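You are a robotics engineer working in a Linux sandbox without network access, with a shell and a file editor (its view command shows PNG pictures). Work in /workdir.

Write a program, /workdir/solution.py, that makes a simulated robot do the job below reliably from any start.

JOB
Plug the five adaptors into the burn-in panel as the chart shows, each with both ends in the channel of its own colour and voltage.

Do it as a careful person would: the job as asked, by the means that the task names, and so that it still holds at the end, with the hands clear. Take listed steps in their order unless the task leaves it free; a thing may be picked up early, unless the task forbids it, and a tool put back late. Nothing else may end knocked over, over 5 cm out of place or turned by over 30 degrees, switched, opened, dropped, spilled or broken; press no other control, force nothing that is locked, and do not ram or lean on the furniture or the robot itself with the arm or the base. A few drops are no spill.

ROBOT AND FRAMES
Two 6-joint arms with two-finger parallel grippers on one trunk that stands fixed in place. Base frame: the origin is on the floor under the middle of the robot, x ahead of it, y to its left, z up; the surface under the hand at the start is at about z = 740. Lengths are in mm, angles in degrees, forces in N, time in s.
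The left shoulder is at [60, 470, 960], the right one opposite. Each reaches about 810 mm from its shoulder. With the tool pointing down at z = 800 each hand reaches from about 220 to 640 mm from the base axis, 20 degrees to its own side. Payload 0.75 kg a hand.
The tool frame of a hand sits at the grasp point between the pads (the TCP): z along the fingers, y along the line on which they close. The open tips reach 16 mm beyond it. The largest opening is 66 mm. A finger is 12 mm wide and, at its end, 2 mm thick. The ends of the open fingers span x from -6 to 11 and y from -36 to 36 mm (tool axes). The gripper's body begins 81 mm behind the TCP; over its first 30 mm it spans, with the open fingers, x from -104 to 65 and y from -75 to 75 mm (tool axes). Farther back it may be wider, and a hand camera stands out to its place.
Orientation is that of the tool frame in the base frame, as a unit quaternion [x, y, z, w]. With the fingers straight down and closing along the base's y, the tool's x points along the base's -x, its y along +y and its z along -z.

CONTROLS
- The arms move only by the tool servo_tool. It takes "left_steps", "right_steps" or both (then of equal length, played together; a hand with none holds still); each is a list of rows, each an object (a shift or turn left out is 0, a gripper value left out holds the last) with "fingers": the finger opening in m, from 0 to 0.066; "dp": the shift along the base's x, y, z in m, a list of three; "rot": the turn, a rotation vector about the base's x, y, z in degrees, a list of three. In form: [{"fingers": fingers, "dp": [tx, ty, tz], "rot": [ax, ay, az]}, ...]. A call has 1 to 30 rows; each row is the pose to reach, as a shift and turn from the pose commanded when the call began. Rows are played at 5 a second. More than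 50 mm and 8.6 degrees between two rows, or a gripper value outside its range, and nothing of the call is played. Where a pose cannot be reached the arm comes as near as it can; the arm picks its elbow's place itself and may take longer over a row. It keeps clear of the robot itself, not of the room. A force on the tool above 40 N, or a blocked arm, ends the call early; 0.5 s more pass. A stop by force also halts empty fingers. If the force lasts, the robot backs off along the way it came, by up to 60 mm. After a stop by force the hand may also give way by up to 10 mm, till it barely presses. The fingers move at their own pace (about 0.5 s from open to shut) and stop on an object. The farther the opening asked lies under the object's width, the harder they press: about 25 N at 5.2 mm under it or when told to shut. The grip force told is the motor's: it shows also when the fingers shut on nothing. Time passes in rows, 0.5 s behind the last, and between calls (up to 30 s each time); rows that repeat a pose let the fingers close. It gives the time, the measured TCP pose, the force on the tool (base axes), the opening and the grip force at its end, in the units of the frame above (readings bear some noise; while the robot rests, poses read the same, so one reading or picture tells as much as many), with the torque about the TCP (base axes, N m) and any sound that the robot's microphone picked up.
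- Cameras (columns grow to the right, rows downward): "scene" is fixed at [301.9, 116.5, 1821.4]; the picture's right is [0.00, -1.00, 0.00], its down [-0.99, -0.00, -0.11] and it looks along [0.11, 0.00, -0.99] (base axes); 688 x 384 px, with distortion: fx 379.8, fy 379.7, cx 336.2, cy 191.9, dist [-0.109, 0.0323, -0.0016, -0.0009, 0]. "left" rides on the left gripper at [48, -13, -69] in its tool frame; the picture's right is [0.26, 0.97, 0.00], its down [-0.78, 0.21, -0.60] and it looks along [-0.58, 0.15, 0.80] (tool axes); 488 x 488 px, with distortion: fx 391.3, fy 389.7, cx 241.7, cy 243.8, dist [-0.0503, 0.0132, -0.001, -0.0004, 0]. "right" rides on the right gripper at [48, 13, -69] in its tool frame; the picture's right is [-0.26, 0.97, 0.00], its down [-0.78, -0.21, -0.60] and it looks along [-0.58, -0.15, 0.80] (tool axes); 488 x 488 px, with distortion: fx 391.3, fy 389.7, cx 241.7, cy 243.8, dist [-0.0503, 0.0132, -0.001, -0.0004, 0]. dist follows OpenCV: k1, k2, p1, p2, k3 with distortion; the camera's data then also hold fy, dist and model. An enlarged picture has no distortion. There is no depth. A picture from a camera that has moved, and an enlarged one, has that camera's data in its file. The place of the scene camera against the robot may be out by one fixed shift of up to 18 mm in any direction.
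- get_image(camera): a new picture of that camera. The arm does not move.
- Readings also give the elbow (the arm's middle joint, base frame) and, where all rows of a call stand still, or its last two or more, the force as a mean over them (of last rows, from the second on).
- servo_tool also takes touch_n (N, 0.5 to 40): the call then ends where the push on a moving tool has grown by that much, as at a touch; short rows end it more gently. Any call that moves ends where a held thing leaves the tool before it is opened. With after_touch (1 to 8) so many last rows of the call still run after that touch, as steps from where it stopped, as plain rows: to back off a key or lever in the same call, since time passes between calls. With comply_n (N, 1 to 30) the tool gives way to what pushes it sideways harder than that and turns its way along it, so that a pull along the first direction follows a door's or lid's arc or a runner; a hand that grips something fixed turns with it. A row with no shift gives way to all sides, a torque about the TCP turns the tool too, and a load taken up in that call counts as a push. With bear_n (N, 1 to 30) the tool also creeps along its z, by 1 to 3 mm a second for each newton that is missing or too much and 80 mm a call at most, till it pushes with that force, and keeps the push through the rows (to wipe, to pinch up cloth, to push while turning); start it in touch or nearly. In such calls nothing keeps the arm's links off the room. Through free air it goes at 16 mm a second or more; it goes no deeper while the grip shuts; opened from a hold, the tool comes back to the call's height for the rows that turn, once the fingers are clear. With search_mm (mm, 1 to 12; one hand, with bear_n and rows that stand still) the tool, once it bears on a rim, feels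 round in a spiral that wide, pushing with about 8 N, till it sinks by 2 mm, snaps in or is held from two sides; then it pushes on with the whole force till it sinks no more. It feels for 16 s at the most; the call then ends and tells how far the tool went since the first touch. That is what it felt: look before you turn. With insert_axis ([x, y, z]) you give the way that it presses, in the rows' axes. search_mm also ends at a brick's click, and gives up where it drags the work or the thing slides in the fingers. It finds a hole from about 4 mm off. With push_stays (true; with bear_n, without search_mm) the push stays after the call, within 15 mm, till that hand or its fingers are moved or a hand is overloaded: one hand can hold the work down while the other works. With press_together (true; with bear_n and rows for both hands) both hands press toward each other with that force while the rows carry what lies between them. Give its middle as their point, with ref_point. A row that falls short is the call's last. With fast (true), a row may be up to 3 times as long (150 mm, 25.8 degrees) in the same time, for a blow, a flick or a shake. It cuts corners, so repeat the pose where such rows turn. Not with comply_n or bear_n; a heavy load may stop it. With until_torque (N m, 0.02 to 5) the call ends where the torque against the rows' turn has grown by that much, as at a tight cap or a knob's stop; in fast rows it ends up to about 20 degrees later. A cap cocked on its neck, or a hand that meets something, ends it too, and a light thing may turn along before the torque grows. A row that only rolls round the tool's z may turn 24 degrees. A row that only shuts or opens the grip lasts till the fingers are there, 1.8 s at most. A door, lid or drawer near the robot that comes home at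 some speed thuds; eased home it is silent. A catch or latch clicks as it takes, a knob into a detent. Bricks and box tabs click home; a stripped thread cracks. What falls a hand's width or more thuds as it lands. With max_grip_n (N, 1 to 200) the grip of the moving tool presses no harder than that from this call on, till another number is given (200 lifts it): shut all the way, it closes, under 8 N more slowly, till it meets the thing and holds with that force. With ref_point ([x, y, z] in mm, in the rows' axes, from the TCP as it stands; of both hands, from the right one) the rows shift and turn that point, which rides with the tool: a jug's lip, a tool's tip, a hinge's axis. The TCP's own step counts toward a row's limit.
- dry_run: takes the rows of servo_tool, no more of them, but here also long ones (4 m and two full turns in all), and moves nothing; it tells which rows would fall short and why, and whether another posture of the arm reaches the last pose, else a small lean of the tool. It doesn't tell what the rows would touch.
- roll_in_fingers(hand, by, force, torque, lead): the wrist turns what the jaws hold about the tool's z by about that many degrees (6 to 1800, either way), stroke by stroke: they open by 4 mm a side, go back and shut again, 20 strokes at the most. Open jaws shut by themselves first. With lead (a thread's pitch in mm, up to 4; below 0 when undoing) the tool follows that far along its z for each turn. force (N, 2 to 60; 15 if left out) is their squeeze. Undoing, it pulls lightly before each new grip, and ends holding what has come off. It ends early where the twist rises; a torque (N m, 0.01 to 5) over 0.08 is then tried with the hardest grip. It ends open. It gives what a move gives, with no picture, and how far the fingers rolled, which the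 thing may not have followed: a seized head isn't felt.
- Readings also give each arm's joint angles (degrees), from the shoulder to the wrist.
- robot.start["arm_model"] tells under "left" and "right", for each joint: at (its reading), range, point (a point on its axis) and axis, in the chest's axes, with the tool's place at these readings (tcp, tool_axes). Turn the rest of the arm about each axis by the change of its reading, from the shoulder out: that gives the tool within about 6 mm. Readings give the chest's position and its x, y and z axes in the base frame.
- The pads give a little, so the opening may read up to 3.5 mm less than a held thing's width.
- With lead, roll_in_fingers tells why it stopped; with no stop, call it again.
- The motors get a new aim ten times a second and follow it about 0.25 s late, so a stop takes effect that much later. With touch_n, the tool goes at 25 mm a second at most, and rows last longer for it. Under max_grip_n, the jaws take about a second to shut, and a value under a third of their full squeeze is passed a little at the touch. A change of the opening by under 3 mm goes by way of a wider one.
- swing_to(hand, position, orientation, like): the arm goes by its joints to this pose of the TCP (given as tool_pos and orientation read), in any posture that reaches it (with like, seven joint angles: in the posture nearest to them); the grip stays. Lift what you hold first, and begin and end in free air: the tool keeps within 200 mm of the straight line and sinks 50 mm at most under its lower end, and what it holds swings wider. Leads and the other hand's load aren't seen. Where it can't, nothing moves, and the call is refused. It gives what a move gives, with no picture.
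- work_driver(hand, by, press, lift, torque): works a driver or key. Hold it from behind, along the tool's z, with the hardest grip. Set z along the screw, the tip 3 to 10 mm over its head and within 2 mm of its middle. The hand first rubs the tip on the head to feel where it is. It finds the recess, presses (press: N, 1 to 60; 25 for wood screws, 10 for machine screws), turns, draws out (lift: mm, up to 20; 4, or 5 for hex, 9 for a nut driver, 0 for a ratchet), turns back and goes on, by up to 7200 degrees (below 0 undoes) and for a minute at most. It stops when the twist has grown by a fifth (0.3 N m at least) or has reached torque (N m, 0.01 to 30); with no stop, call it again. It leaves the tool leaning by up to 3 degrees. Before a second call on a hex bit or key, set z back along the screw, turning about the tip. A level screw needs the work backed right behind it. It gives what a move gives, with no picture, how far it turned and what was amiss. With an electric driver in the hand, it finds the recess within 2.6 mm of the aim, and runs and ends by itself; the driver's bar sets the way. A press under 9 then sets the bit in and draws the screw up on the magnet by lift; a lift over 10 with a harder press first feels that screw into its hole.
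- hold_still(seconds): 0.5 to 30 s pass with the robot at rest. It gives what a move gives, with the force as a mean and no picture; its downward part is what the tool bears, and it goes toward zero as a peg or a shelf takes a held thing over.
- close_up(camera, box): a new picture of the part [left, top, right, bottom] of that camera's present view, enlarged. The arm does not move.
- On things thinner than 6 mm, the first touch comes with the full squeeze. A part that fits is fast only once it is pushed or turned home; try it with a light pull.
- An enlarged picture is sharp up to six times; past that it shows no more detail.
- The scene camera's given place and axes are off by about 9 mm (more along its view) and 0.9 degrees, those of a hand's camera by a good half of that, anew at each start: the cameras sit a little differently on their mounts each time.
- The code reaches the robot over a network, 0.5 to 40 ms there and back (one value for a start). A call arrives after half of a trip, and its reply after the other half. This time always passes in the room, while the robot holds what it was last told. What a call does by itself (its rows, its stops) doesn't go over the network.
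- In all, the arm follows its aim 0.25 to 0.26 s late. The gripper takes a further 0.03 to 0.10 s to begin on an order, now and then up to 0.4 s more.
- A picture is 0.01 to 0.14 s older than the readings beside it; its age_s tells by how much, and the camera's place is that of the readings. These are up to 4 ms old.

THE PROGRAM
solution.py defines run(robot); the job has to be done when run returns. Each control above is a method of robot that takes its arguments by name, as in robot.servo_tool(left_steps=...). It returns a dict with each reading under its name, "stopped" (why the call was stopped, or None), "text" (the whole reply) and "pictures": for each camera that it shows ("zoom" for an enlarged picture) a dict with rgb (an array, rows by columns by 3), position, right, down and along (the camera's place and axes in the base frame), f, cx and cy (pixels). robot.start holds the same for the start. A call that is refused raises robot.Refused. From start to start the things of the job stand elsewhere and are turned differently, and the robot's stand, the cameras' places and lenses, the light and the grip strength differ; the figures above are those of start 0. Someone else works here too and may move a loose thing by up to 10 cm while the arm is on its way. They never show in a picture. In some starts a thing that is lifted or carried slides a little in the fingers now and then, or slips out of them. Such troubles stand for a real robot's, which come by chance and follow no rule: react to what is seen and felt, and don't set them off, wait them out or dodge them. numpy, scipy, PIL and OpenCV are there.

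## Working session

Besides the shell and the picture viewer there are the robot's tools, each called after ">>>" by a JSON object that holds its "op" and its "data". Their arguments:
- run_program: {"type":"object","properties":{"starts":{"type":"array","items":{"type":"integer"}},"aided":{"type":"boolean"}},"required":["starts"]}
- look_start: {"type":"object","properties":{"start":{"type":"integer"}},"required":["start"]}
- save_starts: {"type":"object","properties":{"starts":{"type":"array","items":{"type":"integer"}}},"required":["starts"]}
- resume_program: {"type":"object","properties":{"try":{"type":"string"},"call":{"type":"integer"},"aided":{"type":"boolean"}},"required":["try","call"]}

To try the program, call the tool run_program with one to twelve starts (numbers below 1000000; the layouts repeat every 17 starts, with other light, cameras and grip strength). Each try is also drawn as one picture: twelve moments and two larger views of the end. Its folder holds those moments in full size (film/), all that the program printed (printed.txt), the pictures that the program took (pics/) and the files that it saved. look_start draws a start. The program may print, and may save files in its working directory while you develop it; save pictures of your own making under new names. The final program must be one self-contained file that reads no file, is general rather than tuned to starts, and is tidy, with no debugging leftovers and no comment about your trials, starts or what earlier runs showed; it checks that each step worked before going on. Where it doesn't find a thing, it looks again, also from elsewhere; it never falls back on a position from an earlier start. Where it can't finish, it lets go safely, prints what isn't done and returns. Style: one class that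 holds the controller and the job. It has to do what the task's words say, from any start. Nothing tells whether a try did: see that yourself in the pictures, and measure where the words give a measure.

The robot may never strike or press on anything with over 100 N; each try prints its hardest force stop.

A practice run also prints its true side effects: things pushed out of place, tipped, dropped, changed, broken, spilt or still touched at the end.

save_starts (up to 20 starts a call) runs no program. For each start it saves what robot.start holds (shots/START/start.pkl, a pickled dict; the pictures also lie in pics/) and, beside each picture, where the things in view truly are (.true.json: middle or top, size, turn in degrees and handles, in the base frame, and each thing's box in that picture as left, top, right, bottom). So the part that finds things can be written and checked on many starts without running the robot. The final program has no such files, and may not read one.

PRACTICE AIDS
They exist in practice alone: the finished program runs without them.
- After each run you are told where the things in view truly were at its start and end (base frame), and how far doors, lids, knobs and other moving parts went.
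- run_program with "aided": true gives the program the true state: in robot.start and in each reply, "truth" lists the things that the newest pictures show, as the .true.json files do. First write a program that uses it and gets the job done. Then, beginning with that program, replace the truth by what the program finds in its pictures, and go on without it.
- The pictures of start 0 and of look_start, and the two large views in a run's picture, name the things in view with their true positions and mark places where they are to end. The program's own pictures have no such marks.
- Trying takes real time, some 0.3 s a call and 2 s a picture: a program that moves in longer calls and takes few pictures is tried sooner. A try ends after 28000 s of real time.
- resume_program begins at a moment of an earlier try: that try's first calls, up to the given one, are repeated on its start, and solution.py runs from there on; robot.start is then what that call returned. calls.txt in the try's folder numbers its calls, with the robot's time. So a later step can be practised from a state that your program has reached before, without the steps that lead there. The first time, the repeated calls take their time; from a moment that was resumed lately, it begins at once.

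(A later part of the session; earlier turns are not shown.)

```bash
cd /workdir/dev; sed -n 1,420p job.py
```

```text
# ---------------------------------------------------------------- the robot and the job

class Job:
    """A plug is named by (colour, kind).  A step that goes wrong raises RuntimeError, and is tried anew."""

    def __init__(self, robot):
        self.robot, self.reading = robot, dict(robot.start)
        self.arms = {hand: self.arm_model(hand) for hand in HANDS}
        self.places = {}                    # where the loose plugs lie
        self.hints = {}                     # the y near which a plug went missing
        self.plugged = set()
        self.tries = dict.fromkeys(self.loose(), 0)
        self.setbacks = 0                   # since the last plug went home
        self.snapped = False                # whether the plug in hand was heard to snap home
        self.cleared = set()                # channels whose lane has been made free
        self.table = np.full((*MAP.shape, 3), -1, np.float32)      # its tints, as last seen

    # ------------------------------------------------------------ where the hands are

    def arm_model(self, hand):
        told, chest = self.reading["arm_model"][hand], np.array(self.reading["chest position"], float)
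        axes = np.array(told["axis"], float)[JOINTS]
        tool = frame(told["tcp"] + chest, Rotation.from_matrix(np.array(told["tool_axes"]).T).as_matrix())
        return SimpleNamespace(
            at=np.radians(told["at"])[JOINTS], limits=np.array(told["range"], float)[JOINTS], tool=tool,
            points=np.array(told["point"])[JOINTS] + chest, axes=axes / norm(axes, axis=1)[:, None],
            side=1 if hand == "left" else -1, slack=np.zeros(6), offset=np.zeros(3), skew=np.eye(3),
            anchored_at=None, mount=None, grey=None, plug=None, held=None)

    def forward(self, hand, joints):
        """The tool's pose in the base frame at these joint angles, and its Jacobian."""
        arm, pose, axes, points = self.arms[hand], np.eye(4), [], []
        for axis, point, angle in zip(arm.axes, arm.points, joints - arm.at):
            axes.append(pose[:3, :3] @ axis)
            points.append(carry(pose, point))
            rotation = turn(np.degrees(angle) * axis)
            pose = pose @ frame(point - rotation @ point, rotation)
        pose = pose @ arm.tool
        return pose, np.vstack([np.cross(axes, pose[:3, 3] - points).T, np.transpose(axes)])

    def inverse(self, hand, tool, joints):
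        """The joint angles near the given ones that reach the tool's pose, and how far they miss it."""
        for _ in range(30):
            pose, jacobian = self.forward(hand, joints)
            change, miss = joint_step(jacobian, pose, tool)
            if miss < 0.02:
                break
            joints = joints + change * min(1, 0.4 / abs(change).max())
        return joints, miss

    def tool(self, hand):
        return frame(self.reading[hand + "_tool_pos"], Rotation.from_quat(self.reading[hand + "_orientation"]).as_matrix())

    def joints(self, hand):
        return self.inverse(hand, self.tool(hand), np.radians(self.reading[hand + "_joint angles"])[JOINTS])[0]

    def opening(self, hand):
        return self.reading[hand + "_gripper_width"]

    def pose(self, hand):
        """The hand's frame: what the motors read, put right by what the camera last saw."""
        arm = self.arms[hand]
        return frame(arm.offset) @ self.tool(hand) @ frame(TIPS, arm.skew)

    def tool_for(self, hand, pose):
        arm = self.arms[hand]
        return frame(-arm.offset) @ pose @ inv(frame(TIPS, arm.skew))

    def anchor(self, hand, camera):
        arm = self.arms[hand]
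        true, read = camera @ inv(arm.mount), self.tool(hand) @ frame(TIPS)
        arm.offset, arm.skew = true[:3, 3] - read[:3, 3], read[:3, :3].T @ true[:3, :3]
        arm.anchored_at = self.tool(hand)

    # ------------------------------------------------------------ moving

    def servo(self, hand, rows):
        reply = self.robot.servo_tool(**{hand + "_steps": rows})
        self.reading.update(reply)
        self.snapped |= "snap" in str(reply.get("heard"))
        arm = self.arms[hand]
        if arm.plug and self.opening(hand) < SHAPES[arm.plug[1]].half_width:
            if self.depth(hand)[0] > 3 and norm(self.depth(hand)[1:]) < 8:
                self.plugged.add(arm.plug)                                  # it may hang there; it is checked later
            self.hints[arm.plug], arm.plug = self.pose(hand)[1, 3], None
            arm.slack = 0 * arm.slack
            raise RuntimeError("the plug slipped out of the fingers")
        if self.reading["stopped"]:
            arm.slack = 0 * arm.slack
            raise RuntimeError(self.reading["stopped"])

    def grip(self, hand, opening):
        self.servo(hand, [{"fingers": opening / 1000}] * 2)

    def move(self, hand, *poses, fingers=None, push=None):
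        """Moves through the poses.  Each joint is aimed past the last by its friction, and by what it
        yields under a push (N) toward the panel; slack is how far its aim lies from where it is."""
        arm, joints = self.arms[hand], self.joints(hand)
        path = [self.tool(hand), *(self.tool_for(hand, pose) for pose in poses)]
        goal = self.inverse(hand, path[-1], joints)[0]
        jacobian = self.forward(hand, goal)[1]
        last_leg, band = joint_step(jacobian, *path[-2:])[0], STICK_BAND + LOAD_BAND * abs(jacobian[2])
        aim = goal + np.where(abs(last_leg) > band / 15, np.sign(last_leg) * band, np.clip(arm.slack, -band, band) / 2)
        aim += jacobian[0] * (push or 0) / STIFFNESS
        path[0], path[-1] = self.forward(hand, joints + arm.slack)[0], self.forward(hand, aim)[0]
        rows = rows_along(path, 8 if push is not None else 22 if arm.plug else 36)
        if fingers is not None:
            rows[len(rows) // 2]["fingers"] = fingers / 1000
        self.servo(hand, rows)
        arrived = self.joints(hand)
        arm.slack = aim - arrived
        if push is None:
            moved, play = last_leg + arrived - goal, band + np.radians(0.2)
            slid = ramp(np.degrees(abs(moved)), 0.05, 0.25) * (0.3 + 0.4 * ramp(np.degrees(abs(arrived - joints).max()), 2, 10))
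            arm.slack = np.clip(arm.slack + slid * (np.sign(moved) * band - arm.slack), -play, play)
            if norm((self.pose(hand) - poses[-1])[:3, 3]) > 45:
                raise RuntimeError("the hand did not get there")

    def settle(self, hand, pose, tolerance, tries=4):
        for _ in range(tries):
            if (abs(self.pose(hand)[:3, 3] - pose[:3, 3]) < tolerance).all():
                break
            self.move(hand, pose)

    def travel(self, hand, pose, fingers=None):
        """Goes to the pose over the top of all plugs and leads.  Wide turns are made away from the panel."""
        def above(pose):
            x, y, z = pose[:3, 3]
            return frame((min(x, -60), y, max(z, CRUISE)), pose[:3, :3])

        here = self.pose(hand)
        wide = norm(turn_of(pose @ inv(here))) > 30 and max(abs(heading(here)), abs(heading(pose))) > 70
        if wide:
            self.move(hand, above(here), frame((-160, (here + pose)[1, 3] / 2, CRUISE + 20), attitude(0, 10)))
            here = self.pose(hand)
        far = wide or norm((here - pose)[:2, 3]) > 30
        self.move(hand, *(above(end) for end in (here, pose) if far and end[2, 3] < CRUISE), pose, fingers=fingers)

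    def rest(self, hand):
        pose = frame((-200, 270 if hand == "left" else -420, 190), attitude(0, 0))
        if norm((self.pose(hand) - pose)[:3, 3]) > 40:
            self.travel(hand, pose, OPEN)

    def unwind(self, hand):
        """Bends a wrist down again that has locked or turned over."""
        joints = self.joints(hand)
        if wrist_bend(joints) < 5 or abs(joints[3]) > np.pi / 2:
            self.servo(hand, [{"dp": [0, 0, lift]} for lift in (0.02, 0.04, 0.06)])
            tool = self.tool_for(hand, frame((-170, self.pose(hand)[1, 3], 150), attitude(0, 0)))
            bearing = float(np.degrees(joints[0]))
            self.reading.update(self.robot.swing_to(hand=hand, position=tool[:3, 3].tolist(), like=[bearing, 20, 0, 100, 0, 60, bearing],
                                                    orientation=Rotation.from_matrix(tool[:3, :3]).as_quat().tolist()))
            self.arms[hand].slack = np.zeros(6)

    def give_way_to(self, hand):
        self.rest(HANDS[hand == "left"])

    # ------------------------------------------------------------ what the arms can reach

    def strain(self, hand, pose):
        """How awkward the pose is; infinite where it is out of reach or the gripper would meet the bench."""
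        arm = self.arms[hand]
        x, y, z = carry(pose, GRIPPER_BODY).T
        if abs(heading(pose)) > 115 or z.min() < 10 or np.max([-x, z - PANEL_HEIGHT, abs(y) - PANEL_HALF_WIDTH - 6], 0).min() < 3:
            return np.inf
        tool = self.tool_for(hand, pose)
        ahead, aside = (tool[:3, 3] - arm.points[0])[:2]
        bearing = -arm.side * np.degrees(np.arctan2(aside, ahead))
        joints, miss = self.inverse(hand, tool, np.radians([bearing, 35, 85, 0, 45, bearing]))
        bend, joints = wrist_bend(joints), np.degrees(joints)
        spare = np.minimum(joints - arm.limits[:, 0], arm.limits[:, 1] - joints)
        if miss > 1 or bend < 6 or joints[4] < 10 or (spare < [3, 3, 14, 90, 5, 10]).any():
            return np.inf
        return 3 * ramp(spare[1], 12, 3) + 3 * ramp(bend, 25, 5) + ramp(abs(joints[3]), 45, 85) + ramp(z.min(), 30, 10)

    def rate_holds(self, hand, plug, *places):
        """The cost of the easiest way to hold the plug in all these places, and that hold.  It changes after setbacks."""
        best = (np.inf, None)
        for cost, hold in holds_on(plug[1], places[0], (25, 25, 15, 34)[self.setbacks % 4]):
            for place in places:
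                if cost < best[0]:
                    cost += self.strain(hand, place @ hold)
            best = (cost, hold) if cost < best[0] else best
        return best

    def best_hold(self, hand, plug, *places):
        return self.rate_holds(hand, plug, *places)[1]

    def hands_for(self, y):
        """Both hands, the nearer to this y first."""
        return sorted(HANDS, key=lambda hand: abs(self.arms[hand].points[0, 1] + self.arms[hand].offset[1] - y))

    def middle(self):
        """The y that lies straight ahead of the robot, where both hands reach."""
        return np.mean([self.arms[hand].offset[1] for hand in HANDS])

    # ------------------------------------------------------------ looking

    def picture(self, hand):
        return make_view(self.robot.get_image(camera=hand)["pictures"][hand])

    def calibrate(self, hand):
        """Finds the panel, and how the camera sits on the hand."""
        arm, view = self.arms[hand], make_view(self.robot.start["pictures"][hand])
        between = np.mean([self.robot.start[each + "_tool_pos"][1] for each in HANDS])
        for place in ((330, 130, 1020), (290, 190, 1050), (370, 120, 980), (320, 240, 1000), (270, 140, 950), None):
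            rated = inv(self.tool(hand) @ frame(TIPS)) @ view.read
            view.hidden = cover(view, [(inv(rated), solid) for solid in finger_solids(OPEN, 70)], 20)
            if self.opening(hand) > OPEN - 2 and (panel := find_panel(view)):
                arm.grey = panel_grey(view, panel.camera)
                balance(view, arm.grey)
                arm.mount = find_mount(view, rated)
                if arm.mount is not None:
                    return self.anchor(hand, panel.camera)
            if place is None:
                raise RuntimeError(f"the {hand} camera does not make out the panel and its own fingers")
            self.move(hand, frame((place[0], between + arm.side * place[1], place[2]), attitude(0, 0)), fingers=OPEN)
            view = self.picture(hand)

    def look(self, hand):
        """Takes a picture, and puts the hand's pose right by the panel's print where enough of it shows.
        The farther the hand has gone since, the more its readings may be out."""
        arm, view = self.arms[hand], self.picture(hand)
        view.fingers = cover(view, [(inv(arm.mount), solid) for solid in finger_solids(self.opening(hand), 70)], 4)
        view.camera = self.pose(hand) @ arm.mount
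        plugs = [(socket_pose(*plug), plug[1]) for plug in self.plugged]
        plugs += [(self.pose(hand) @ arm.held, arm.plug[1])] if arm.plug else []
        view.hidden = view.fingers | cover(view, [(inv(view.camera) @ pose, SOLIDS[kind]) for pose, kind in plugs], 5)
        gone = inv(arm.anchored_at) @ self.tool(hand)
        doubt = min(6, 1 + norm(gone[:3, 3]) / 45 + norm(turn_of(gone)) / 7)
        view.panel = match_panel(view, view.camera, doubt, 0.38 * doubt)
        if view.panel.share < 0.9 and doubt < 5:
            view.panel = max(view.panel, match_panel(view, view.camera, 6, 2.5), key=lambda fit: fit.score)
        view.anchored = view.panel.count >= min(25, 8 * doubt) and view.panel.share > 0.68
        if view.anchored:
            view.camera = view.panel.camera
            self.anchor(hand, view.camera)
        if view.anchored and (grey := panel_grey(view, view.camera)) is not None:
            arm.grey = grey
            balance(view, grey)
        else:
            balance_by_table(view, arm.grey)
        view.off_table = view.hidden | cover(view, [(inv(view.camera), PANEL_SOLID)], 1)
        uv, shown = table_pixels(view, MAP_X, MAP_Y, 2)
        shown &= sample(view.off_table, uv) == 0
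        self.table[shown] = sample(view.tints, uv)[shown]
        return view

    def loose(self):
        return [(colour, kind) for colour in COLOURS for kind in SHAPES if (colour, kind) not in self.plugged]

    def survey(self, y, x=-195, z=170, tilt=5):
        """Looks down on the table from over this place, and notes where the loose plugs lie."""
        hand = self.hands_for(y)[0]
        self.give_way_to(hand)
        self.travel(hand, frame((x, y, z), attitude(0, tilt)), OPEN)
        view = self.look(hand)
        for plug in self.loose():
            found = find_lying(view, plug, self.places.get(plug))
            if found:
                self.places[plug] = found.pose

    def search(self, plug):
        """Makes sure that the plug's place is known, looking from ever more sides."""
        for x, ys in ((-195, SURVEY), (-140, (320, 160, 10, -110, -240, -380)), (-265, (270, 110, -50, -190, -340))):
            for y in sorted(ys, key=lambda y: abs(y - self.hints.get(plug, 0))):
                if plug in self.places:
                    return
                self.survey(y, x)
        if plug not in self.places:
            raise RuntimeError("the plug was not found")

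    def fit_at_socket(self, view, plug, poses, sigma, reaches):
        """A black plug cannot be told from the dark ring of its socket, so that ring is left out."""
        ring = [(inv(view.camera) @ socket_pose(*plug), box([0], (-9, 9), (-9, 9)))] * (plug == ("black", "load"))
        return fit_near(view, plug, poses, sigma, reaches, view.fingers | cover(view, ring, 2))

    def measure_hold(self, hand):
        """Sees how the plug sits between the fingers, where it may have slid."""
        arm, view = self.arms[hand], self.look(hand)
        colour, kind = arm.plug
        askew = kind == "mains" and self.opening(hand) > width_in(kind, arm.held) - 0.4
        sigma = [3, 2, 3, 6, 4, 4] if askew else [3, 0.4, 3, 0.5, 4, 0.5]
        fits = [self.fit_at_socket(view, arm.plug, [self.pose(hand) @ arm.held], sigma, reaches)
                for reaches in ((1.5, 1, 0.5, 0), (7, 5, 3, 2, 1, 0.5, 0))]
        fit = fits[fits[1].count > fits[0].count + 2]
        if fit.share > (0.35 if colour == "white" else 0.55):
            arm.held = inv(self.pose(hand)) @ fit.pose

    def measure_gap(self, hand, plug):
        """How far the plug stands out from home, or None where it does not show in its socket."""
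        view = self.look(hand)
        home, out = (self.fit_at_socket(view, plug, [frame((-gap, 0, 0)) @ socket_pose(*plug) for gap in gaps],
                                        [3, 0.4, 0.4, 1, 1.5, 1], (2, 1, 0.5, 0))
                     for gaps in ([0], np.arange(3, SHAPES[plug[1]].pins, 3)))
        fit = out if out.count > home.count + 2 else home
        return -fit.pose[0, 3] if view.anchored and fit.share > 0.4 else None

    # ------------------------------------------------------------ handling a plug

    def close_on(self, hand, plug, place, hold):
        """Shuts the fingers, and takes the plug to lie square between them."""
        arm, width = self.arms[hand], width_in(plug[1], hold)
        self.grip(hand, 0)
        if not width - 3.6 < self.opening(hand) < width + 5:
            shut_to = self.opening(hand)
            self.grip(hand, min(OPEN, max(width, shut_to) + 2 * FINGER_PLAY))
            raise RuntimeError(f"the fingers shut to {shut_to} mm, not on the plug")
        miss = inv(place @ hold) @ self.pose(hand)
        arm.plug, arm.held = plug, inv(hold @ twist(np.r_[miss[:3, 3], turn_of(miss)] * [1, 0, 1, 0, 1, 0]))
        self.hints[plug], self.snapped = place[1, 3], False

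    def pick_up(self, hand, plug, hold):
        kind, width = plug[1], width_in(plug[1], hold)
        self.give_way_to(hand)
        expected = self.places.pop(plug)
        self.hints[plug] = expected[1, 3]
        for aside in (0, 20, -20):
            self.travel(hand, expected @ hold @ frame((12, aside, -68)), OPEN)
            if found := find_lying(self.look(hand), plug, expected):
                break
        else:
            raise RuntimeError("the plug is not where it was")
        place = self.places[plug] = found.pose
        if norm((place - expected)[:2, 3]) > 25 or on_its_side(place) != on_its_side(expected) or self.strain(hand, place @ hold) == np.inf:
            raise RuntimeError("the plug has moved")
        self.move(hand, place @ hold @ frame((0, 0, -26)), fingers=width + 2 * FINGER_PLAY)
        view = self.look(hand)
        found = fit_lying(view, plug, self.places.pop(plug))
        if found.share < 0.4 and filled(view, plug, found.pose) < 0.7 or norm(turn_of(inv(place) @ found.pose)) > 40:
            raise RuntimeError("the plug has moved")
        self.settle(hand, off_the_table(found.pose @ hold, width + 2 * FINGER_PLAY), (2, 2, 1.3))
        self.close_on(hand, plug, found.pose, hold)
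        if self.opening(hand) > width + (1.5 if kind == "load" else -0.15) and self.setbacks % 3 < 2:
            raise RuntimeError("the plug does not lie square between the fingers")

    def let_go(self, hand):
        """Opens the fingers, and draws back to where the camera sees the plug."""
        arm = self.arms[hand]
        width, arm.plug = width_in(arm.plug[1], arm.held), None
        self.grip(hand, width + 2 * FINGER_PLAY)
        self.move(hand, self.pose(hand) @ frame((0, 0, -30)), self.pose(hand) @ frame((12, 0, -68)), fingers=OPEN)

    def lay_down(self, hand, place):
        arm = self.arms[hand]
        plug = arm.plug
        self.travel(hand, frame((0, 0, 22)) @ place @ inv(arm.held))
        if abs(arm.held[1, 1]) > 0.7:
            self.measure_hold(hand)
        goal = off_the_table(place @ inv(arm.held), width_in(plug[1], arm.held) + 2 * FINGER_PLAY)
        self.move(hand, frame((0, 0, 6)) @ goal)
        self.settle(hand, goal, (5, 5, 1.5), 2)
        if self.pose(hand)[2, 3] > goal[2, 3] + 12:
            raise RuntimeError("the plug does not come down on the table")
        self.hints[plug] = place[1, 3]
        self.let_go(hand)
        if found := find_lying(self.look(hand), plug, place):
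            self.places[plug] = found.pose

    def depth(self, hand):
        """How deep the held plug's pins are in its socket, and how far to the left and above it."""
        arm = self.arms[hand]
        return (self.pose(hand) @ arm.held - socket_pose(*arm.plug))[:3, 3] + [SHAPES[arm.plug[1]].pins, 0, 0]

    def at_depth(self, hand, depth, aside=(0, 0)):
        """The hand's pose that gives the held plug this depth."""
        arm = self.arms[hand]
        return socket_pose(*arm.plug) @ frame((depth - SHAPES[arm.plug[1]].pins, *aside)) @ inv(arm.held)

    def find_way_in(self, hand, aside):
        """Sets the pins on the socket and presses lightly; tells whether they went in."""
        self.settle(hand, self.at_depth(hand, -5, aside), (2, 1.2, 1.2))
        self.move(hand, self.at_depth(hand, -2, aside))
        aim = np.array(aside, float)
        for force in (0, 1.5, 3, 5, 8):
            self.move(hand, self.at_depth(hand, max(self.depth(hand)[0], -2) + 2.5, aim), push=force)
            if self.depth(hand)[0] > 4.5:
                return True
            aim += 0.6 * (aside - self.depth(hand)[1:])
        return False

    def press(self, hand, forces, limit, till_snap):
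        """Pushes ever harder, till the force read reaches the limit or the plug goes no deeper."""
        pins, entry = SHAPES[self.arms[hand].plug[1]].pins, self.depth(hand)
        for force in forces:
            before = self.depth(hand)[0]
            self.move(hand, self.at_depth(hand, before + (np.clip(pins + 1 - before, 1, 4) if till_snap else 1), entry[1:]), push=force)
            depth = self.depth(hand)
            skated, stalled = norm((depth - entry)[1:]) > 3.5, force > 20 and depth[0] < before + 0.4
            if till_snap and self.snapped or skated or stalled or norm(self.reading[hand + "_contact_force"]) > limit:
                break
        self.move(hand, self.pose(hand), push=1)

    def press_home(self, hand):
        self.press(hand, (10, 13, 16, 19, 21, 23, 25), 31, True)

    def seat(self, hand):
        """Takes a new grip, which frees the plug of any twist from the fingers, and pushes it to its stop."""
        self.grip(hand, self.opening(hand) + 6)
        too_high = self.pose(hand)[2, 3] - SOCKET_HEIGHT + SHAPES[self.arms[hand].plug[1]].grip_down
        if too_high > 2:
            self.move(hand, frame((0, 0, -too_high)) @ self.pose(hand))
        self.grip(hand, 0)
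        self.press(hand, (8, 11, 14), 26, False)

    def draw_out(self, hand):
        """Takes the held plug straight back from the panel."""
        for _ in range(3):
            depth = self.depth(hand)
            if depth[0] > -3:
                self.move(hand, self.at_depth(hand, -6, depth[1:]), push=-8 * (depth[0] > 4))

    def insert(self, hand):
        arm = self.arms[hand]
        for asides in (((0, 0), (0, 0), (0, 1.8), (0, -1.8)),
                       ((0, 0), (1.6, 0), (-1.6, 0), (0, 3.4), (0, -3.4)),
                       ((0, 0), (1.5, 2), (-1.5, -2), (-1.5, 2), (1.5, -2))):
            self.travel(hand, self.at_depth(hand, -22, (0, 28)))
```

```bash
cd /workdir/dev; sed -n 420,790p job.py
```

```text
            self.travel(hand, self.at_depth(hand, -22, (0, 28)))
            self.measure_hold(hand)
            self.move(hand, self.at_depth(hand, -12), self.at_depth(hand, -7))
            self.measure_hold(hand)
            for aside in asides:
                self.snapped = False
                if self.find_way_in(hand, aside) and not self.snapped:
                    self.press_home(hand)
                if self.snapped:
                    self.plugged.add(arm.plug)
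                    return self.seat(hand)
                if abs(self.depth(hand)[0]) < 6:
                    arm.offset[0] += 0.7 * (0.6 - self.depth(hand)[0])      # the pins stand on the panel's face
                self.draw_out(hand)
        raise RuntimeError("the plug did not go in")

    def least_gap(self, hand, plug, hold):
        """The gap at a plug's socket, seen from up to three sides."""
        gaps = []
        for aside in (0, 15, -15):
            self.settle(hand, socket_pose(*plug) @ hold @ frame((12, aside, -68)), 10, 1)
            if (gap := self.measure_gap(hand, plug)) is not None:
                gaps.append(gap)
                if gap < 0:
                    break
        return min(gaps, default=None)

    def confirm(self, hand, plug):
        """Sees that the plug is fully home.  Where the pictures leave a doubt, it is gripped and pushed again."""
        socket = socket_pose(*plug)
        hold = self.best_hold(hand, plug, socket)
        gap = self.least_gap(hand, plug, hold)
        if gap is not None and gap < 0:
            return
        self.plugged.discard(plug)
        self.hints[plug] = socket[1, 3]
        place = frame((-(gap or 0), 0, 0)) @ socket
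        self.move(hand, place @ hold @ frame((0, 0, -26)), fingers=width_in(plug[1], hold) + 2 * FINGER_PLAY)
        self.look(hand)
        self.settle(hand, place @ hold, 1.2)
        self.close_on(hand, plug, place, hold)
        if gap is None or gap > 2:
            self.press_home(hand)
        self.plugged.add(plug)
        self.seat(hand)
        self.let_go(hand)
        if (self.least_gap(hand, plug, hold) or 0) > 2:
            raise RuntimeError("the plug does not go home")

    # ------------------------------------------------------------ making room

    def free_spot(self, plug, area, usable, lanes=(), yaws=(0, -15, 15, -30, 30), roll=0):
        """A bare place in the area for which usable(place) holds, away from other plugs and hanging leads; or None."""
        colour, kind = plug
        shape = SHAPES[kind]
        across = np.linspace(-1, 1, 17)
        body = box(np.linspace(-shape.length - 8, shape.pins + 4, 16), across * (shape.half_width + 4), [0])
        fingers = box(np.linspace(-10, 10, 6) - shape.grip_back, across * (shape.half_width + FINGER_PLAY + 8), [0])
        footprint = np.vstack([body, fingers]) + [shape.length / 2, 0, 0]
        steps = box(np.arange(*area.ahead, 6), np.arange(*area.left, 4), yaws)
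        spots = carry(frame((area.x, area.y, area.yaw), turn((0, 0, area.yaw))), steps)
        middles, ways = spots[:, 0] + 1j * spots[:, 1], np.exp(1j * np.radians(spots[:, 2]))
        points = middles[:, None] + ways[:, None] * (footprint[:, 0] + 1j * footprint[:, 1])
        marking = likeness(self.table, "white") * (abs(MAP_Y) > PANEL_HALF_WIDTH + 30)
        cost = 600 * (1 - on_map(np.maximum(likeness(self.table, "table"), marking), points).mean(1))
        cost += abs(steps) @ [0.25, 1, 0.8] + 10 * np.maximum(spots[:, 0] + 72, 0)
        for other, place in self.places.items():
            if other != plug:
                size = SHAPES[other[1]]
                seen = (complex(*middle_of(other[1], place)[:2]) - middles) / ways
                behind, beside = -seen.real, abs(seen.imag) - size.half_width
                cost += 200 * ramp(beside, shape.half_width + 28, shape.half_width + 12) * ramp(abs(behind), 80, 60)
                cost += 60 * ramp(beside, 20, 5) * (behind > -200)
        for hanging in {colour for colour, _ in self.plugged} - {colour} | set(lanes):
            cost += 150 * ramp(abs(spots[:, 1] - lane(hanging)) - 30 - shape.half_width, 26, 8)
        refused = []
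        for x, y, yaw in spots[np.argsort(cost)]:
            if len(refused) > 60:
                break
            if not any(abs(x - a) + abs(y - b) + abs(yaw - c) / 2 < 14 for a, b, c in refused):
                if usable(spot := lying(kind, x, y, yaw, 0, roll)):
                    return spot
                refused.append((x, y, yaw))
        return None

    def lead_behind(self, plug):
        """The course of the lead for a hand's width from this plug."""
        tail = tail_of(plug[1], self.places[plug])
        return trace_lead(self.table, plug[0], tail, abs(MAP - tail) > 100)

    def best_pinch(self, plug):
        """The hand and its pose for taking hold of the lead near this plug, and the pose to which it is to draw it."""
        lead, bare, ways = self.lead_behind(plug), likeness(self.table, "table"), []
        fingers = box(np.linspace(-12, 12, 13), np.linspace(-1, 1, 23) * (PINCH / 2 + 12), [0]) @ [1, 1j, 0]
        for at, askew, tilt in product(range(16, len(lead) - 5, 6), (0, -25, 25), (4, 14, 24, 34)):
            course = np.angle(lead[at - 5] - lead[at + 5], deg=True)
            yaw = course + askew - 180 * np.sign(course) * (abs(course) > 120)
            clutter = 1 - on_map(bare, lead[at] + fingers * np.exp(1j * np.radians(yaw))).mean()
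            cost = abs(at - 30 - 16 * (self.setbacks % 3)) / 25 + abs(askew) / 15 + abs(yaw) / 60 + tilt / 20 + 20 * clutter
            x = max(np.clip(lead[0].real - 50, -190, -140) - abs(lead[at] - lead[0]), -260)
            goal = frame((x, np.clip(lead[0].imag, -370, 330), 8), attitude(np.clip(yaw - course, -90, 90), 4))
            ways.append((cost, frame((lead[at].real, lead[at].imag, 0), attitude(yaw, tilt)), goal))
        best = (np.inf,)
        for (cost, pose, goal), hand in product(sorted(ways, key=lambda way: way[0]), self.hands_for(lead[0].imag)):
            if cost < best[0] and (cost := cost + self.strain(hand, pose) + min(self.strain(hand, goal), 10)) < best[0]:
                best = (cost, hand, pose, goal)
        if best[0] == np.inf:
            raise RuntimeError("neither the plug nor its lead can be reached")
        return best[1:]

    def tug(self, plug):
        """Draws a plug by its lead to where it lies in the open and points at the panel."""
        self.hints[plug] = y = self.places[plug][1, 3]
        self.survey(y)
        hand, pose, goal = self.best_pinch(plug)
        self.give_way_to(hand)
        self.travel(hand, pose @ frame((12, 0, -68)), OPEN)
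        self.look(hand)
        point = min(self.lead_behind(plug), key=lambda point: abs(point - complex(*pose[:2, 3])))
        pose = frame((point.real, point.imag, 0), pose[:3, :3])
        self.places.pop(plug)
        self.move(hand, pose @ frame((0, 0, -26)), fingers=PINCH)
        self.look(hand)
        self.settle(hand, off_the_table(pose, PINCH), (4, 3, 1.5), 3)
        self.move(hand, frame((0, 0, -2.5)) @ self.pose(hand))
        self.grip(hand, 0)
        if self.opening(hand) < 0.6:
            raise RuntimeError("the fingers missed the lead")
        self.move(hand, frame((0, 0, 28)) @ pose, frame((15, 0, 22)) @ goal, goal)
        self.grip(hand, PINCH)
        self.survey(y)

    def fetch(self, plug):
        """Makes sure that the plug's place is known, and that a hand can take it there."""
        for _ in range(3):
            self.search(plug)
            if any(self.best_hold(hand, plug, self.places[plug]) is not None for hand in HANDS):
                return
            self.tug(plug)
        raise RuntimeError("no hand can take the plug where it lies")

    def shift(self, plug, area, taker=None, lanes=()):
        """Lays a plug down in the area; with a taker, where that hand can take it on to its socket.
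        An adaptor on its side is laid down rolled so far that it tips flat."""
        self.fetch(plug)
        place = self.places[plug]
        rolls = sorted((42, 138), reverse=self.tries[plug] % 2 == 0) if on_its_side(place) else [0]
        costs = {hand: self.rate_holds(hand, plug, place)[0] for hand in self.hands_for(place[1, 3])}
        hands = sorted((hand for hand in costs if costs[hand] < np.inf), key=lambda hand: costs[hand] > 4)
        for yaws, wanted_by in (((0, -15, 15, -30, 30), taker), ((0, -30, 30, -60, 60), None), ((-85, 85), None)):
            for hand, roll in product(hands, rolls):
                def usable(spot):
                    return (not wanted_by or self.best_hold(wanted_by, plug, rolled(spot, -roll), socket_pose(*plug)) is not None) \
                        and self.best_hold(hand, plug, place, spot) is not None

                if (spot := self.free_spot(plug, area, usable, lanes, yaws, roll)) is not None:
                    self.pick_up(hand, plug, self.best_hold(hand, plug, place, spot))
                    return self.lay_down(hand, spot)
        self.places.pop(plug)
        raise RuntimeError("no hand can move the plug from where it lies")

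    def in_lane(self, y, margin=14):
        """The colours of the loose plugs that lie in a lane along this y."""
        return {colour for (colour, kind), place in self.places.items()
                if abs(middle_of(kind, place)[1] - y) < 30 + SHAPES[kind].half_width + margin}

    def free_side(self, colour):
        """To which side (1 left, -1 right, 0 neither) what lies in the channel's lane can be moved."""
        in_the_way = self.in_lane(lane(colour)) - {colour}
        for side in (-1, 1):
            y = lane(colour) + side * CHANNEL_PITCH
            if len(in_the_way) == 1 and not self.in_lane(y, 0) - in_the_way and all(lane(done) != y for done, _ in self.plugged):
                return side
        return 0

    def clear_lane(self, colour):
        """Moves another adaptor from under the place where this one's lead will hang."""
        side = self.free_side(colour)
        for other in self.in_lane(lane(colour)) - {colour} if side else ():
            self.survey(lane(colour) + side * 60)
            for kind in sorted(SHAPES, key=lambda kind: -side * SHAPES[kind].socket):
                y = lane(colour) + side * 100 + SHAPES[kind].socket
                if (other, kind) in self.places and side * (y - self.places[other, kind][1, 3]) > 10:
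                    self.shift((other, kind), Area(y), lanes=[colour])

    # ------------------------------------------------------------ parting leads that are linked like a chain

    def lead(self, colour):
        """The lead's course on the table, or None where it has not been seen from end to end."""
        for kind in SHAPES:
            self.search((colour, kind))
        start, end = (tail_of(kind, self.places[colour, kind]) for kind in SHAPES)
        lead = trace_lead(self.table, colour, start, abs(MAP - end) < 1)
        return lead if abs(abs(np.diff(lead)).sum() - LEAD_LENGTH) < 35 else None

    def view_lead(self, colour):
        for kind in SHAPES:
            self.search((colour, kind))
        y = np.mean([carry(self.places[colour, kind], (-170, 0, 0))[1] for kind in SHAPES])
        for x, aside, tilt in ((-255, 0, -16), (-280, 0, -28), (-250, 70, -16), (-250, -70, -16)):
            self.survey(y + aside, x, 205, tilt)
            if self.lead(colour) is not None:
                break

    def ends_to_swap(self, pair):
        """The two plugs which part the leads when they are carried round each other; None for leads that are not linked."""
        leads = [self.lead(colour) for colour in pair]
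        if any(lead is None for lead in leads):
            return None
        labels = dict(zip(product(pair, SHAPES), end_labels(*crossings_of(self.table, pair, leads))))
        ends = sorted(labels, key=lambda plug: middle_of(plug[1], self.places[plug])[1])
        row = [labels[plug] for plug in ends]
        link, _, first, second = min((round(link_after(row, i, j), 3), abs(i - j), i, j) for i, j in permutations(range(4), 2))
        return (ends[first], ends[second]) if ends[0][0] == ends[1][0] and link < abs(row[0] - row[1]) - 0.01 else None

    def carry_round(self, first, second):
        """Lays the first plug beyond the second and the second beyond the first, then puts both back."""
        def area(plug, yaw, ahead, left):
            x, y, _ = middle_of(plug[1], self.places[plug])
            return Area(y, x, yaw, ahead, sorted(left))

        def beyond(plug, other):
            self.search(other)
            self.shift(plug, area(other, homes[second].yaw, (-72, 30), (30 * side, 160 * side)))

        homes = {plug: area(plug, angles_of(self.places[plug])[0], (-66, 13), (-12, 13)) for plug in (first, second)}
        side = np.sign(homes[second].y - homes[first].y)
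        for step, plug, where in ((beyond, first, second), (beyond, second, first), *((self.shift, *home) for home in homes.items())):
            if not any(self.attempt(" ".join(plug), step, plug, where) for _ in range(3)):
                raise RuntimeError("the plug cannot be carried round the other")

    def part_leads(self, pair):
        for _ in range(2):
            if ends := self.ends_to_swap(pair):
                self.carry_round(*ends)
                for colour in pair:
                    self.view_lead(colour)
            else:
                break

    # ------------------------------------------------------------ the job

    def plug_in(self, plug):
        socket = socket_pose(*plug)
        hand = self.hands_for(socket[1, 3])[0]
        self.fetch(plug)
        hold = self.best_hold(hand, plug, self.places[plug], socket)
        if hold is None:
            near = self.hands_for(self.places[plug][1, 3])[0] == hand and abs(self.places[plug][1, 3] - self.middle()) > 80
            y = self.places[plug][1, 3] if near else self.middle()
            self.survey(y)
            return self.shift(plug, Area(y), hand)
        self.pick_up(hand, plug, hold)
        self.insert(hand)
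        self.let_go(hand)
        self.confirm(hand, plug)
        self.setbacks = 0

    def next_plug(self, plugs):
        """An adaptor that is begun is finished first.  Lanes that have to be cleared go while there is room;
        the lane in which the hands pass plugs to each other goes last.  The leading end goes first."""
        def rank(plug):
            colour, kind = plug
            begun = colour in self.cleared
            blocked = bool(self.in_lane(lane(colour)) - {colour})
            passing = abs(lane(colour) - self.middle()) < CHANNEL_PITCH / 2
            ys = [place[1, 3] for (other, _), place in self.places.items() if other == colour]
            way = np.sign(lane(colour) - np.mean(ys)) if ys else 1
            return not begun, passing, 1 - blocked if self.free_side(colour) or not blocked else 2, lane(colour), -way * SHAPES[kind].socket

        return min(plugs, key=rank)

    def put_away(self, hand, on_the_spot):
        """Frees the hand of its plug: where that is home it stays, else it is laid on the table."""
        arm = self.arms[hand]
        if self.snapped or arm.plug in self.plugged:
            self.plugged.add(arm.plug)
            return self.let_go(hand)
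        if self.pose(hand)[0, 3] > -50 and self.pose(hand)[2, 3] > 35:
            self.draw_out(hand)
        kind, held, roll = arm.plug[1], self.pose(hand) @ arm.held, 0 if abs(arm.held[1, 1]) > 0.7 else 90
        x, y, _ = middle_of(kind, held)
        spot = None if on_the_spot else self.free_spot(arm.plug, Area(y), lambda spot: self.strain(hand, spot @ inv(arm.held)) < np.inf,
                                                       yaws=(0, -30, 30, -85, 85), roll=roll)
        self.lay_down(hand, lying(kind, min(x, -60), y, angles_of(held)[0], 0, roll) if spot is None else spot)

    def recover(self):
        """Frees the hands and lifts them clear."""
        for hand, arm in self.arms.items():
            for on_the_spot in (False, True, False, True):
                try:
                    self.unwind(hand)
                    if arm.plug:
                        self.put_away(hand, on_the_spot)
                    elif self.opening(hand) < PINCH / 2:
                        self.grip(hand, PINCH)
                    if self.pose(hand)[2, 3] < 60:
                        self.move(hand, self.pose(hand) @ frame((0, 0, -68)))
                    break
                except (RuntimeError, self.robot.Refused) as trouble:
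                    print(f"{hand} hand: {trouble}")

    def attempt(self, what, step, *arguments):
        try:
            step(*arguments)
            return True
        except (RuntimeError, self.robot.Refused) as trouble:
            print(f"{what}: {trouble}")
            self.setbacks += 1
            self.recover()
            return False

    def advance(self, plug):
        if self.setbacks % 4 == 3:
            self.tug(plug)
        if plug[0] not in self.cleared and self.setbacks < 5:
            self.clear_lane(plug[0])
        self.cleared.add(plug[0])
        self.plug_in(plug)

    def check(self, plug):
        hand = self.hands_for(socket_pose(*plug)[1, 3])[0]
        self.plugged.add(plug)
        self.give_way_to(hand)
        self.travel(hand, socket_pose(*plug) @ self.best_hold(hand, plug, socket_pose(*plug)) @ frame((12, 0, -68)), OPEN)
        self.confirm(hand, plug)

    def take_stock(self):
        """Finds the plugs, and parts any leads that are linked."""
        for y in SURVEY:
            self.attempt("survey", self.survey, y)
        colours = sorted(COLOURS, key=lambda colour: self.places.get((colour, "mains"), np.eye(4))[1, 3])
        for count, colour in enumerate(colours):
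            self.attempt(colour + " lead", self.view_lead, colour)
            for other in colours[max(count - 2, 0):count]:
                self.attempt(f"{colour} and {other} leads", self.part_leads, (colour, other))

    def plug_in_all(self):
        """Works on the loose plugs till none is left.  One that is not on the table is sought in its socket."""
        while plugs := [plug for plug in self.loose() if self.tries[plug] < TRIES]:
            plug = next((plug for plug in plugs if plug not in self.places), None)
            if plug is None:
                plug = self.next_plug(plugs)
                self.tries[plug] += 1
                self.attempt(" ".join(plug), self.advance, plug)
            elif not self.attempt(" ".join(plug), self.search, plug):
                self.tries[plug] += 4
                self.attempt(" ".join(plug), self.check, plug)

    def run(self):
        try:
            for hand in HANDS:
                self.calibrate(hand)
        except (RuntimeError, self.robot.Refused) as trouble:
            return print(f"Nothing is done: {trouble}")
        self.take_stock()
        for _ in range(4):
            self.plug_in_all()
            doubtful = {plug for plug in sorted(self.plugged, key=lambda plug: socket_pose(*plug)[1, 3])
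                        if not self.attempt(" ".join(plug), self.check, plug)}
            if not doubtful:
                break
        for hand in HANDS:
            self.attempt(hand + " hand", self.rest, hand)
        undone = sorted(doubtful.union(self.loose()))
        print("Not plugged in: " + ", ".join(map(" ".join, undone)) if undone else "All five adaptors are plugged in.")


def run(robot):
    Job(robot).run()
```

```bash
cd /workdir/dev; sed -n 300,455p core.py; cat debug.py x_drop.py; cat tr.sh
```

```text
    shift = 0.25 * np.clip((before - after) / np.minimum(before - 2 * top + after, -1e-9), -1, 1)
    return steps[at] + shift, np.where((top >= before) & (top >= after), top, 0)


def panel_grey(view, camera):
    """The colour of the bare face of the panel in this picture, or None where too little shows."""
    points = np.vstack([carry(socket_pose(colour, "mains"), box([0], (-25, -30, -35, -40, -75, -80, -85), (-38, -10, 0, 16, 22)))
                        for colour in COLOURS])
    uv = pixels(view, inv(camera), points)
    colours = sample(view.rgb, uv)[within(view, uv) & (sample(view.hidden, uv) == 0)]
    if len(colours) < 6:
        return None
    return np.median(colours[colours.sum(1) > 0.7 * np.percentile(colours.sum(1), 80)], 0)


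def balance(view, grey):
    """Takes out the colour cast, and gives each pixel its tint: redness, blueness and light."""
    view.colour = (cv2.GaussianBlur(view.rgb, (0, 0), 0.7) / grey).astype(np.float32)
    (red, green, blue), total = cv2.split(view.colour), view.colour.sum(2) + 0.03
    view.tints = np.dstack([(red - green) / total, (blue - green) / total, total / 3])


def balance_by_table(view, grey):
    """Like balance, for a picture without the panel: the table tells how bright it is."""
    balance(view, grey)
    bare = likeness(view.tints, "table") > 0.8
    if bare.mean() > 0.1:
        balance(view, grey * np.median(view.tints[bare, 2]) / TABLE_LIGHT)


def likeness(tints, colour):
    """How far each pixel has this colour, from 0 to 1."""
    a, b, light = cv2.split(tints)
    if colour == "blue":
        return ramp(b, 0.04, 0.15) * ramp(a, 0.05, 0)
    if colour == "yellow":
        return ramp(b, -0.1, -0.2) * ramp(a, -0.06, 0.03)
    if colour == "red":
        return ramp(a, 0.1, 0.25) * ramp(b, -0.2, -0.13)
    if colour == "table":
        return ramp(a, -0.05, -0.1) * ramp(b, 0.06, 0.01) * ramp(b, -0.2, -0.14)
    grey = ramp(a, -0.11, -0.04) * ramp(a, 0.12, 0.07) * ramp(b, -0.12, -0.07) * ramp(b, 0.13, 0.08)
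    return grey * (ramp(light, 0.5, 0.7) if colour == "white" else ramp(light, 0.6, 0.42))


# ---------------------------------------------------------------- the panel in a picture

def print_edges(view, to_camera):
    """Which points of the print show, where, and the way from their dark to their light side."""
    uv = pixels(view, to_camera, PRINT_POINTS)
    shown = np.flatnonzero(within(view, uv) & (carry(to_camera, PRINT_POINTS)[:, 2] > 20) & (sample(view.hidden, uv) == 0))
    points, ways, uv = PRINT_POINTS[shown], PRINT_WAYS[shown], uv[shown]
    along = pixels(view, to_camera, points + 0.1 * ways) - uv
    normals = along[:, ::-1] * [1, -1] / (norm(along, axis=1)[:, None] + 1e-9)
    outward = pixels(view, to_camera, points + 0.1 * np.cross(ways, [1, 0, 0])) - uv
    return shown, uv, normals * np.sign((outward * normals).sum(1))[:, None]


def print_marks(view, to_camera, reach):
    shown, uv, normals = print_edges(view, to_camera)
    if not len(shown):
        return PRINT_POINTS[:0], normals, uv, 0
    steps, light = profiles(view.dim, uv, normals, reach + 3)
    sort = PRINT_SORTS[shown]
    score = np.where(sort[:, None] == THIN, 40 * gaussian_filter1d(light, 2, order=2), 8 * gaussian_filter1d(light, 2, order=1))
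    score *= np.exp(-0.3 * (steps / reach) ** 2) / (light.max(1, keepdims=True) + 10)
    offset, strength = peaks(steps[5:-5], score[:, 5:-5])
    found = strength > np.where(sort == BOLD, 0.12, 0.05)
    return PRINT_POINTS[shown][found], normals[found], (uv + normals * offset[:, None])[found], len(shown)


def track_panel(view, camera, sigma, reaches, start=np.zeros(6), pivot=(0, 0, 100)):
    """Fits the camera's pose to the print.  Gives the pose, how many points agree, and their share."""
    def moved(x):
        return camera @ frame(pivot) @ twist(x) @ frame(np.negative(pivot))

    x = start
    for reach in reaches:
        points, normals, marks, shown = print_marks(view, inv(moved(x)), reach)
        if len(points) < 10:
            return SimpleNamespace(camera=camera, count=0, share=0.0, score=-np.inf)
        x, r, _ = adjust(lambda x: ((pixels(view, inv(moved(x)), points) - marks) * normals).sum(1), x, sigma, max(0.6, reach / 4))
    count = int((abs(r) < 1).sum())
    return SimpleNamespace(camera=moved(x), count=count, share=count / shown, score=count - 2 * (shown - count))


def match_panel(view, camera, shift, angle):
    """Like track_panel, for a pose that may be out by some shift (mm) and angle (degrees)."""
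    sigma = [shift] * 3 + [angle] * 3
    best = track_panel(view, camera, sigma, (8, 6, 4, 3, 2))
    if best.share > 0.94:
        return best
    for aside in np.outer((1, -1, 2, -2), (0, 1, 0)) * min(shift, 4):
        fit = track_panel(view, frame(aside) @ camera, sigma, (8, 6, 4, 3, 2))
        best = fit if fit.score > best.score + 1 else best
    if best.share > 0.94:
        return best
    smooth = np.log(cv2.GaussianBlur(view.dim, (0, 0), 2.5) + 20)
    slope = np.dstack([cv2.Sobel(smooth, -1, 1, 0), cv2.Sobel(smooth, -1, 0, 1)]) * (view.hidden == 0)[..., None]
    span = min(60, 12 + 3 * shift + 8 * angle)
    shifts = box(*[np.arange(-span, span + 1, 2.5)] * 2, [0])[:, :2]
    for roll in (0, -1.2 * angle, 1.2 * angle):
        shown, uv, normals = print_edges(view, inv(camera @ twist([0, 0, 0, 0, 0, roll])))
        uv, normals = uv[PRINT_SORTS[shown] == BOLD], normals[PRINT_SORTS[shown] == BOLD]
        if len(uv) < 8:
            continue
        depth = np.median(carry(inv(camera), PRINT_POINTS[shown])[:, 2])
        score = np.clip((sample(slope, uv + shifts[:, None]) * normals).sum(2), -0.6, 0.6).sum(1)
        start = np.r_[-shifts[score.argmax()] * depth / view.lens[0, 0], 0, 0, 0, roll]
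        for reaches in ((8, 6, 4, 3, 2), (16, 12, 9, 6, 4, 3, 2)):
            fit = track_panel(view, camera, sigma, reaches, start)
            best = fit if fit.score > best.score + 1 else best
        if best.share > 0.94:
            break
    return best


def channel_template(step):
    y, z = np.meshgrid(np.arange(32, -86, -step), np.arange(74, -32, -step))
    shade = np.full(y.shape, 0.8, np.float32)
    shade[(abs(y) < 19) & (abs(z) < 17)] = 0.9
    shade[(abs(abs(y) - 6.35) < 1.6) & (abs(z) < 4)] = 0.1
    shade[(abs(y + 46) < 26) & (abs(z - 45) < 10)] = 0.6
    shade[(np.hypot(y + 60, z) < 8.9) | ((abs(y - 10) < 15) & (abs(z - 43.7) < 9.6)) | (z > 61.3)] = 0.2
    corners = np.array([[0, y[i, j], z[i, j]] for i, j in ((0, 0), (0, -1), (-1, -1), (-1, 0))])
    return cv2.GaussianBlur(shade, (0, 0), 1), corners


def swatches_agree(view, camera):
    """Whether the channels in view have the colours that the chart gives them."""
    grey = panel_grey(view, camera)
    if grey is None:
        return False
    balance(view, grey)
    verdicts = []
    for colour in COLOURS:
        uv = pixels(view, inv(camera) @ socket_pose(colour, "mains"), box([0], (0, 10, 20), (39, 44, 49)))
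        if within(view, uv).all() and not sample(view.hidden, uv).any():
            verdicts.append(np.median(sample(likeness(view.tints, colour), uv)) > 0.5)
    return bool(verdicts) and all(verdicts)


def find_panel(view, step=1.5):
    """Finds the panel, upright somewhere ahead of the robot, with no earlier pose to go by."""
    template, corners = channel_template(step)
    rows, columns = template.shape
    y, z = np.meshgrid(np.arange(560, -560, -step), np.arange(140, -140, -step))
    matches = []
    for distance in range(470, 650, 25):
        for roll in (-4, 0, 4):
            plane = carry(frame((distance, 100, 805), turn((roll, 0, 0))), np.dstack([0 * y, y, z]))
            uv = pixels(view, inv(view.read), plane)
            score = cv2.matchTemplate(cv2.GaussianBlur(sample(view.dim, uv), (0, 0), 1), template, cv2.TM_CCOEFF_NORMED)
            whole = cv2.erode(within(view, uv, 0).astype(np.uint8), np.ones(template.shape), anchor=(0, 0))
            score *= whole[:score.shape[0], :score.shape[1]]
            i, j = np.unravel_index(score.argmax(), score.shape)


import pickle, time, os, traceback
np.set_printoptions(suppress=True, precision=1, linewidth=200)
class Debug(Job):
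    def __init__(s, robot):
        super().__init__(robot); s.log=[]; s.rec=[]; s.stack=[]; s.out=open('trace.txt','w',buffering=1); s.npic=0
    def say(s,*a): print('%5.0f'%s.reading['time'],' '*len(s.stack),*a,file=s.out)
    def servo(s,hand,rows):
        try: super().servo(hand,rows)
        finally:
            if s.reading.get('heard'): s.say('HEARD',s.reading.pop('heard'))
            s.rec.append((hand,rows,{},{k:v for k,v in s.reading.items() if k not in('pictures','arm_model','truth')},s.stack[-1] if s.stack else ''))
    def picture(s,hand):
        s.pic=s.robot.get_image(camera=hand)['pictures'][hand]; return make_view(s.pic)
    def look(s,hand,*a):
        before=s.pose(hand); arm=s.arms[hand]; guess=before@arm.mount; v=super().look(hand,*a); p=s.pose(hand)
        s.say('look',len(s.log),hand[0],v.panel.count,round(v.panel.share,2),'' if v.anchored else 'UNANCHORED',p[:3,3],'d',p[:3,3]-before[:3,3],turn_of(p@inv(before)))
        s.log.append(dict(tag=s.stack[-1] if s.stack else '',hand=hand,pic=dict(s.pic,rgb=cv2.imencode('.png',s.pic['rgb'])[1]),camera=v.camera,guess=guess,mount=arm.mount,opening=s.opening(hand),grey=arm.grey,plug=arm.plug,held=arm.held,plugged=set(s.plugged),anchored=v.anchored,places=dict(s.places),args=s.args,time=s.reading['time']))
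        return v
    def move(s,hand,*poses,**k):
        super().move(hand,*poses,**k); p=s.pose(hand); e=p[:3,3]-poses[-1][:3,3]; r=turn_of(p@inv(poses[-1]))
        if s.stack and s.stack[-1] in('find_way_in','press_home','draw_out','seat'): s.say('.',k.get('push'),s.depth(hand),s.reading[hand+'_contact_force'])
        elif norm(e)>6 or norm(r)>2.5: s.say('MISS',hand,poses[-1][:3,3],e,r,s.reading[hand+'_joint angles'])
def short(a):
    if isinstance(a,np.ndarray) and a.shape==(4,4): return '(%.0f %.0f %.0f y%.0f'%(*a[:3,3],angles_of(a)[0])+(' p%.0f r%.0f)'%tuple(angles_of(a)[1:]) if norm(angles_of(a)[1:])>3 else ')')
    if isinstance(a,SimpleNamespace): return 'fit x %s n %d share %.2f shown %.2f'%(a.x,a.count,a.share,a.shown)+(' '+short(a.pose) if hasattr(a,'pose') else '')+(' score %.2f'%a.score if hasattr(a,'score') else '')
    if isinstance(a,tuple): return ' '.join(map(short,a))
    if isinstance(a,float): return '%.1f'%a
    return '' if callable(a) else str(a)
def wrap(name,enter):
    def f(s,*a,**k):
        if enter: s.say(name,short(a) if name!='pick_up' else short(a[:2])+' %.0f'%np.degrees(np.arctan2(a[2][0,2],norm(a[2][1:3,2]))))
        s.stack.append(name); s.args=[x for x in a if not callable(x)]
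        try: r=getattr(Job,name)(s,*a,**k)
        except RuntimeError as e:
            if not hasattr(e,'told'): e.told=1; s.say('TROUBLE',e)
            raise
        finally: s.stack.pop()
        if r is not None: s.say(name,'->',short(r))
        if name=='measure_hold': s.say('held',inv(s.arms[a[0]].held)[:3,3],short(s.pose(a[0])@s.arms[a[0]].held))
        if name=='close_on': s.say('grip',s.opening(a[0]),inv(s.arms[a[0]].held)[:3,3])
        if name=='survey' and len(s.stack)<1: s.say('places',*[c[:3]+k[0]+short(p) for (c,k),p in s.places.items()])
        return r
    setattr(Debug,name,f)
for n in 'tug carry_round view_lead survey pick_up lay_down insert confirm clear_lane plug_in recover check calibrate'.split(): wrap(n,True)
for n in 'best_pinch ends_to_swap measure_hold measure_gap find_way_in press_home seat draw_out free_spot close_on'.split(): wrap(n,False)
def run(robot):
    global find_lying
    j=Debug(robot); inner=find_lying
    def find_lying(v,plug,*a):
        r=inner(v,plug,*a)
        if j.stack and j.stack[-1]!='survey': j.say('found',short(r))
        return r
    try: (EXPERIMENT if 'EXPERIMENT' in globals() else Debug.run)(j)
    finally:
        pickle.dump(j.log,open('log.pkl','wb'))
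        pickle.dump((dict((k,v) for k,v in robot.start.items() if k!='pictures'),j.rec),open('rec.pkl','wb'))


import random
_servo=Debug.servo
def servo(s,hand,rows):
    arm=s.arms[hand]; top=s.stack[-1] if s.stack else ''
    if not hasattr(s,'rng'): s.rng=random.Random(int(sum(s.robot.start['left_tool_pos'])*10)); s.drops=0
    if arm.plug and s.drops<MAXDROPS and 'dp' in rows[0] and s.rng.random()<(P_CARRY if len(rows)>=5 else P_SOCKET if top in('find_way_in','press_home','insert') else 0):
        s.drops+=1; i=s.rng.randrange(len(rows)); s.say('DROP',arm.plug,top,i,len(rows))
        rows=[dict(r) for r in rows][:27]; i=min(i,len(rows)-1); rows[i]['fingers']=(s.opening(hand)+7)/1000
        s.reading.update(s.robot.servo_tool(**{hand+'_steps':rows+[dict(dp=rows[-1]['dp'],rot=rows[-1]['rot'])]}))
        if s.depth(hand)[0]>0 and norm(s.depth(hand)[1:])<8: s.reading.update(s.robot.servo_tool(**{hand+'_steps':[dict(dp=[0,0,.012]),dict(dp=[0,0,.025])]}))
        rows=[dict(fingers=0)]*2
    _servo(s,hand,rows)
Debug.servo=servo
MAXDROPS,P_CARRY,P_SOCKET=8,0.35,0.025
#!/bin/bash
# tr.sh RUN t0 t1
awk -v a=$2 -v b=$3 '$1>=a && $1<=b' /workdir/runs/$1/trace.txt | grep -v 'places' | sed 's/fit x \[[^]]*\]//; s/; the commanded pose.*//; s/(the readings are from after the stop)//' | cut -c1-${4:-150}
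```

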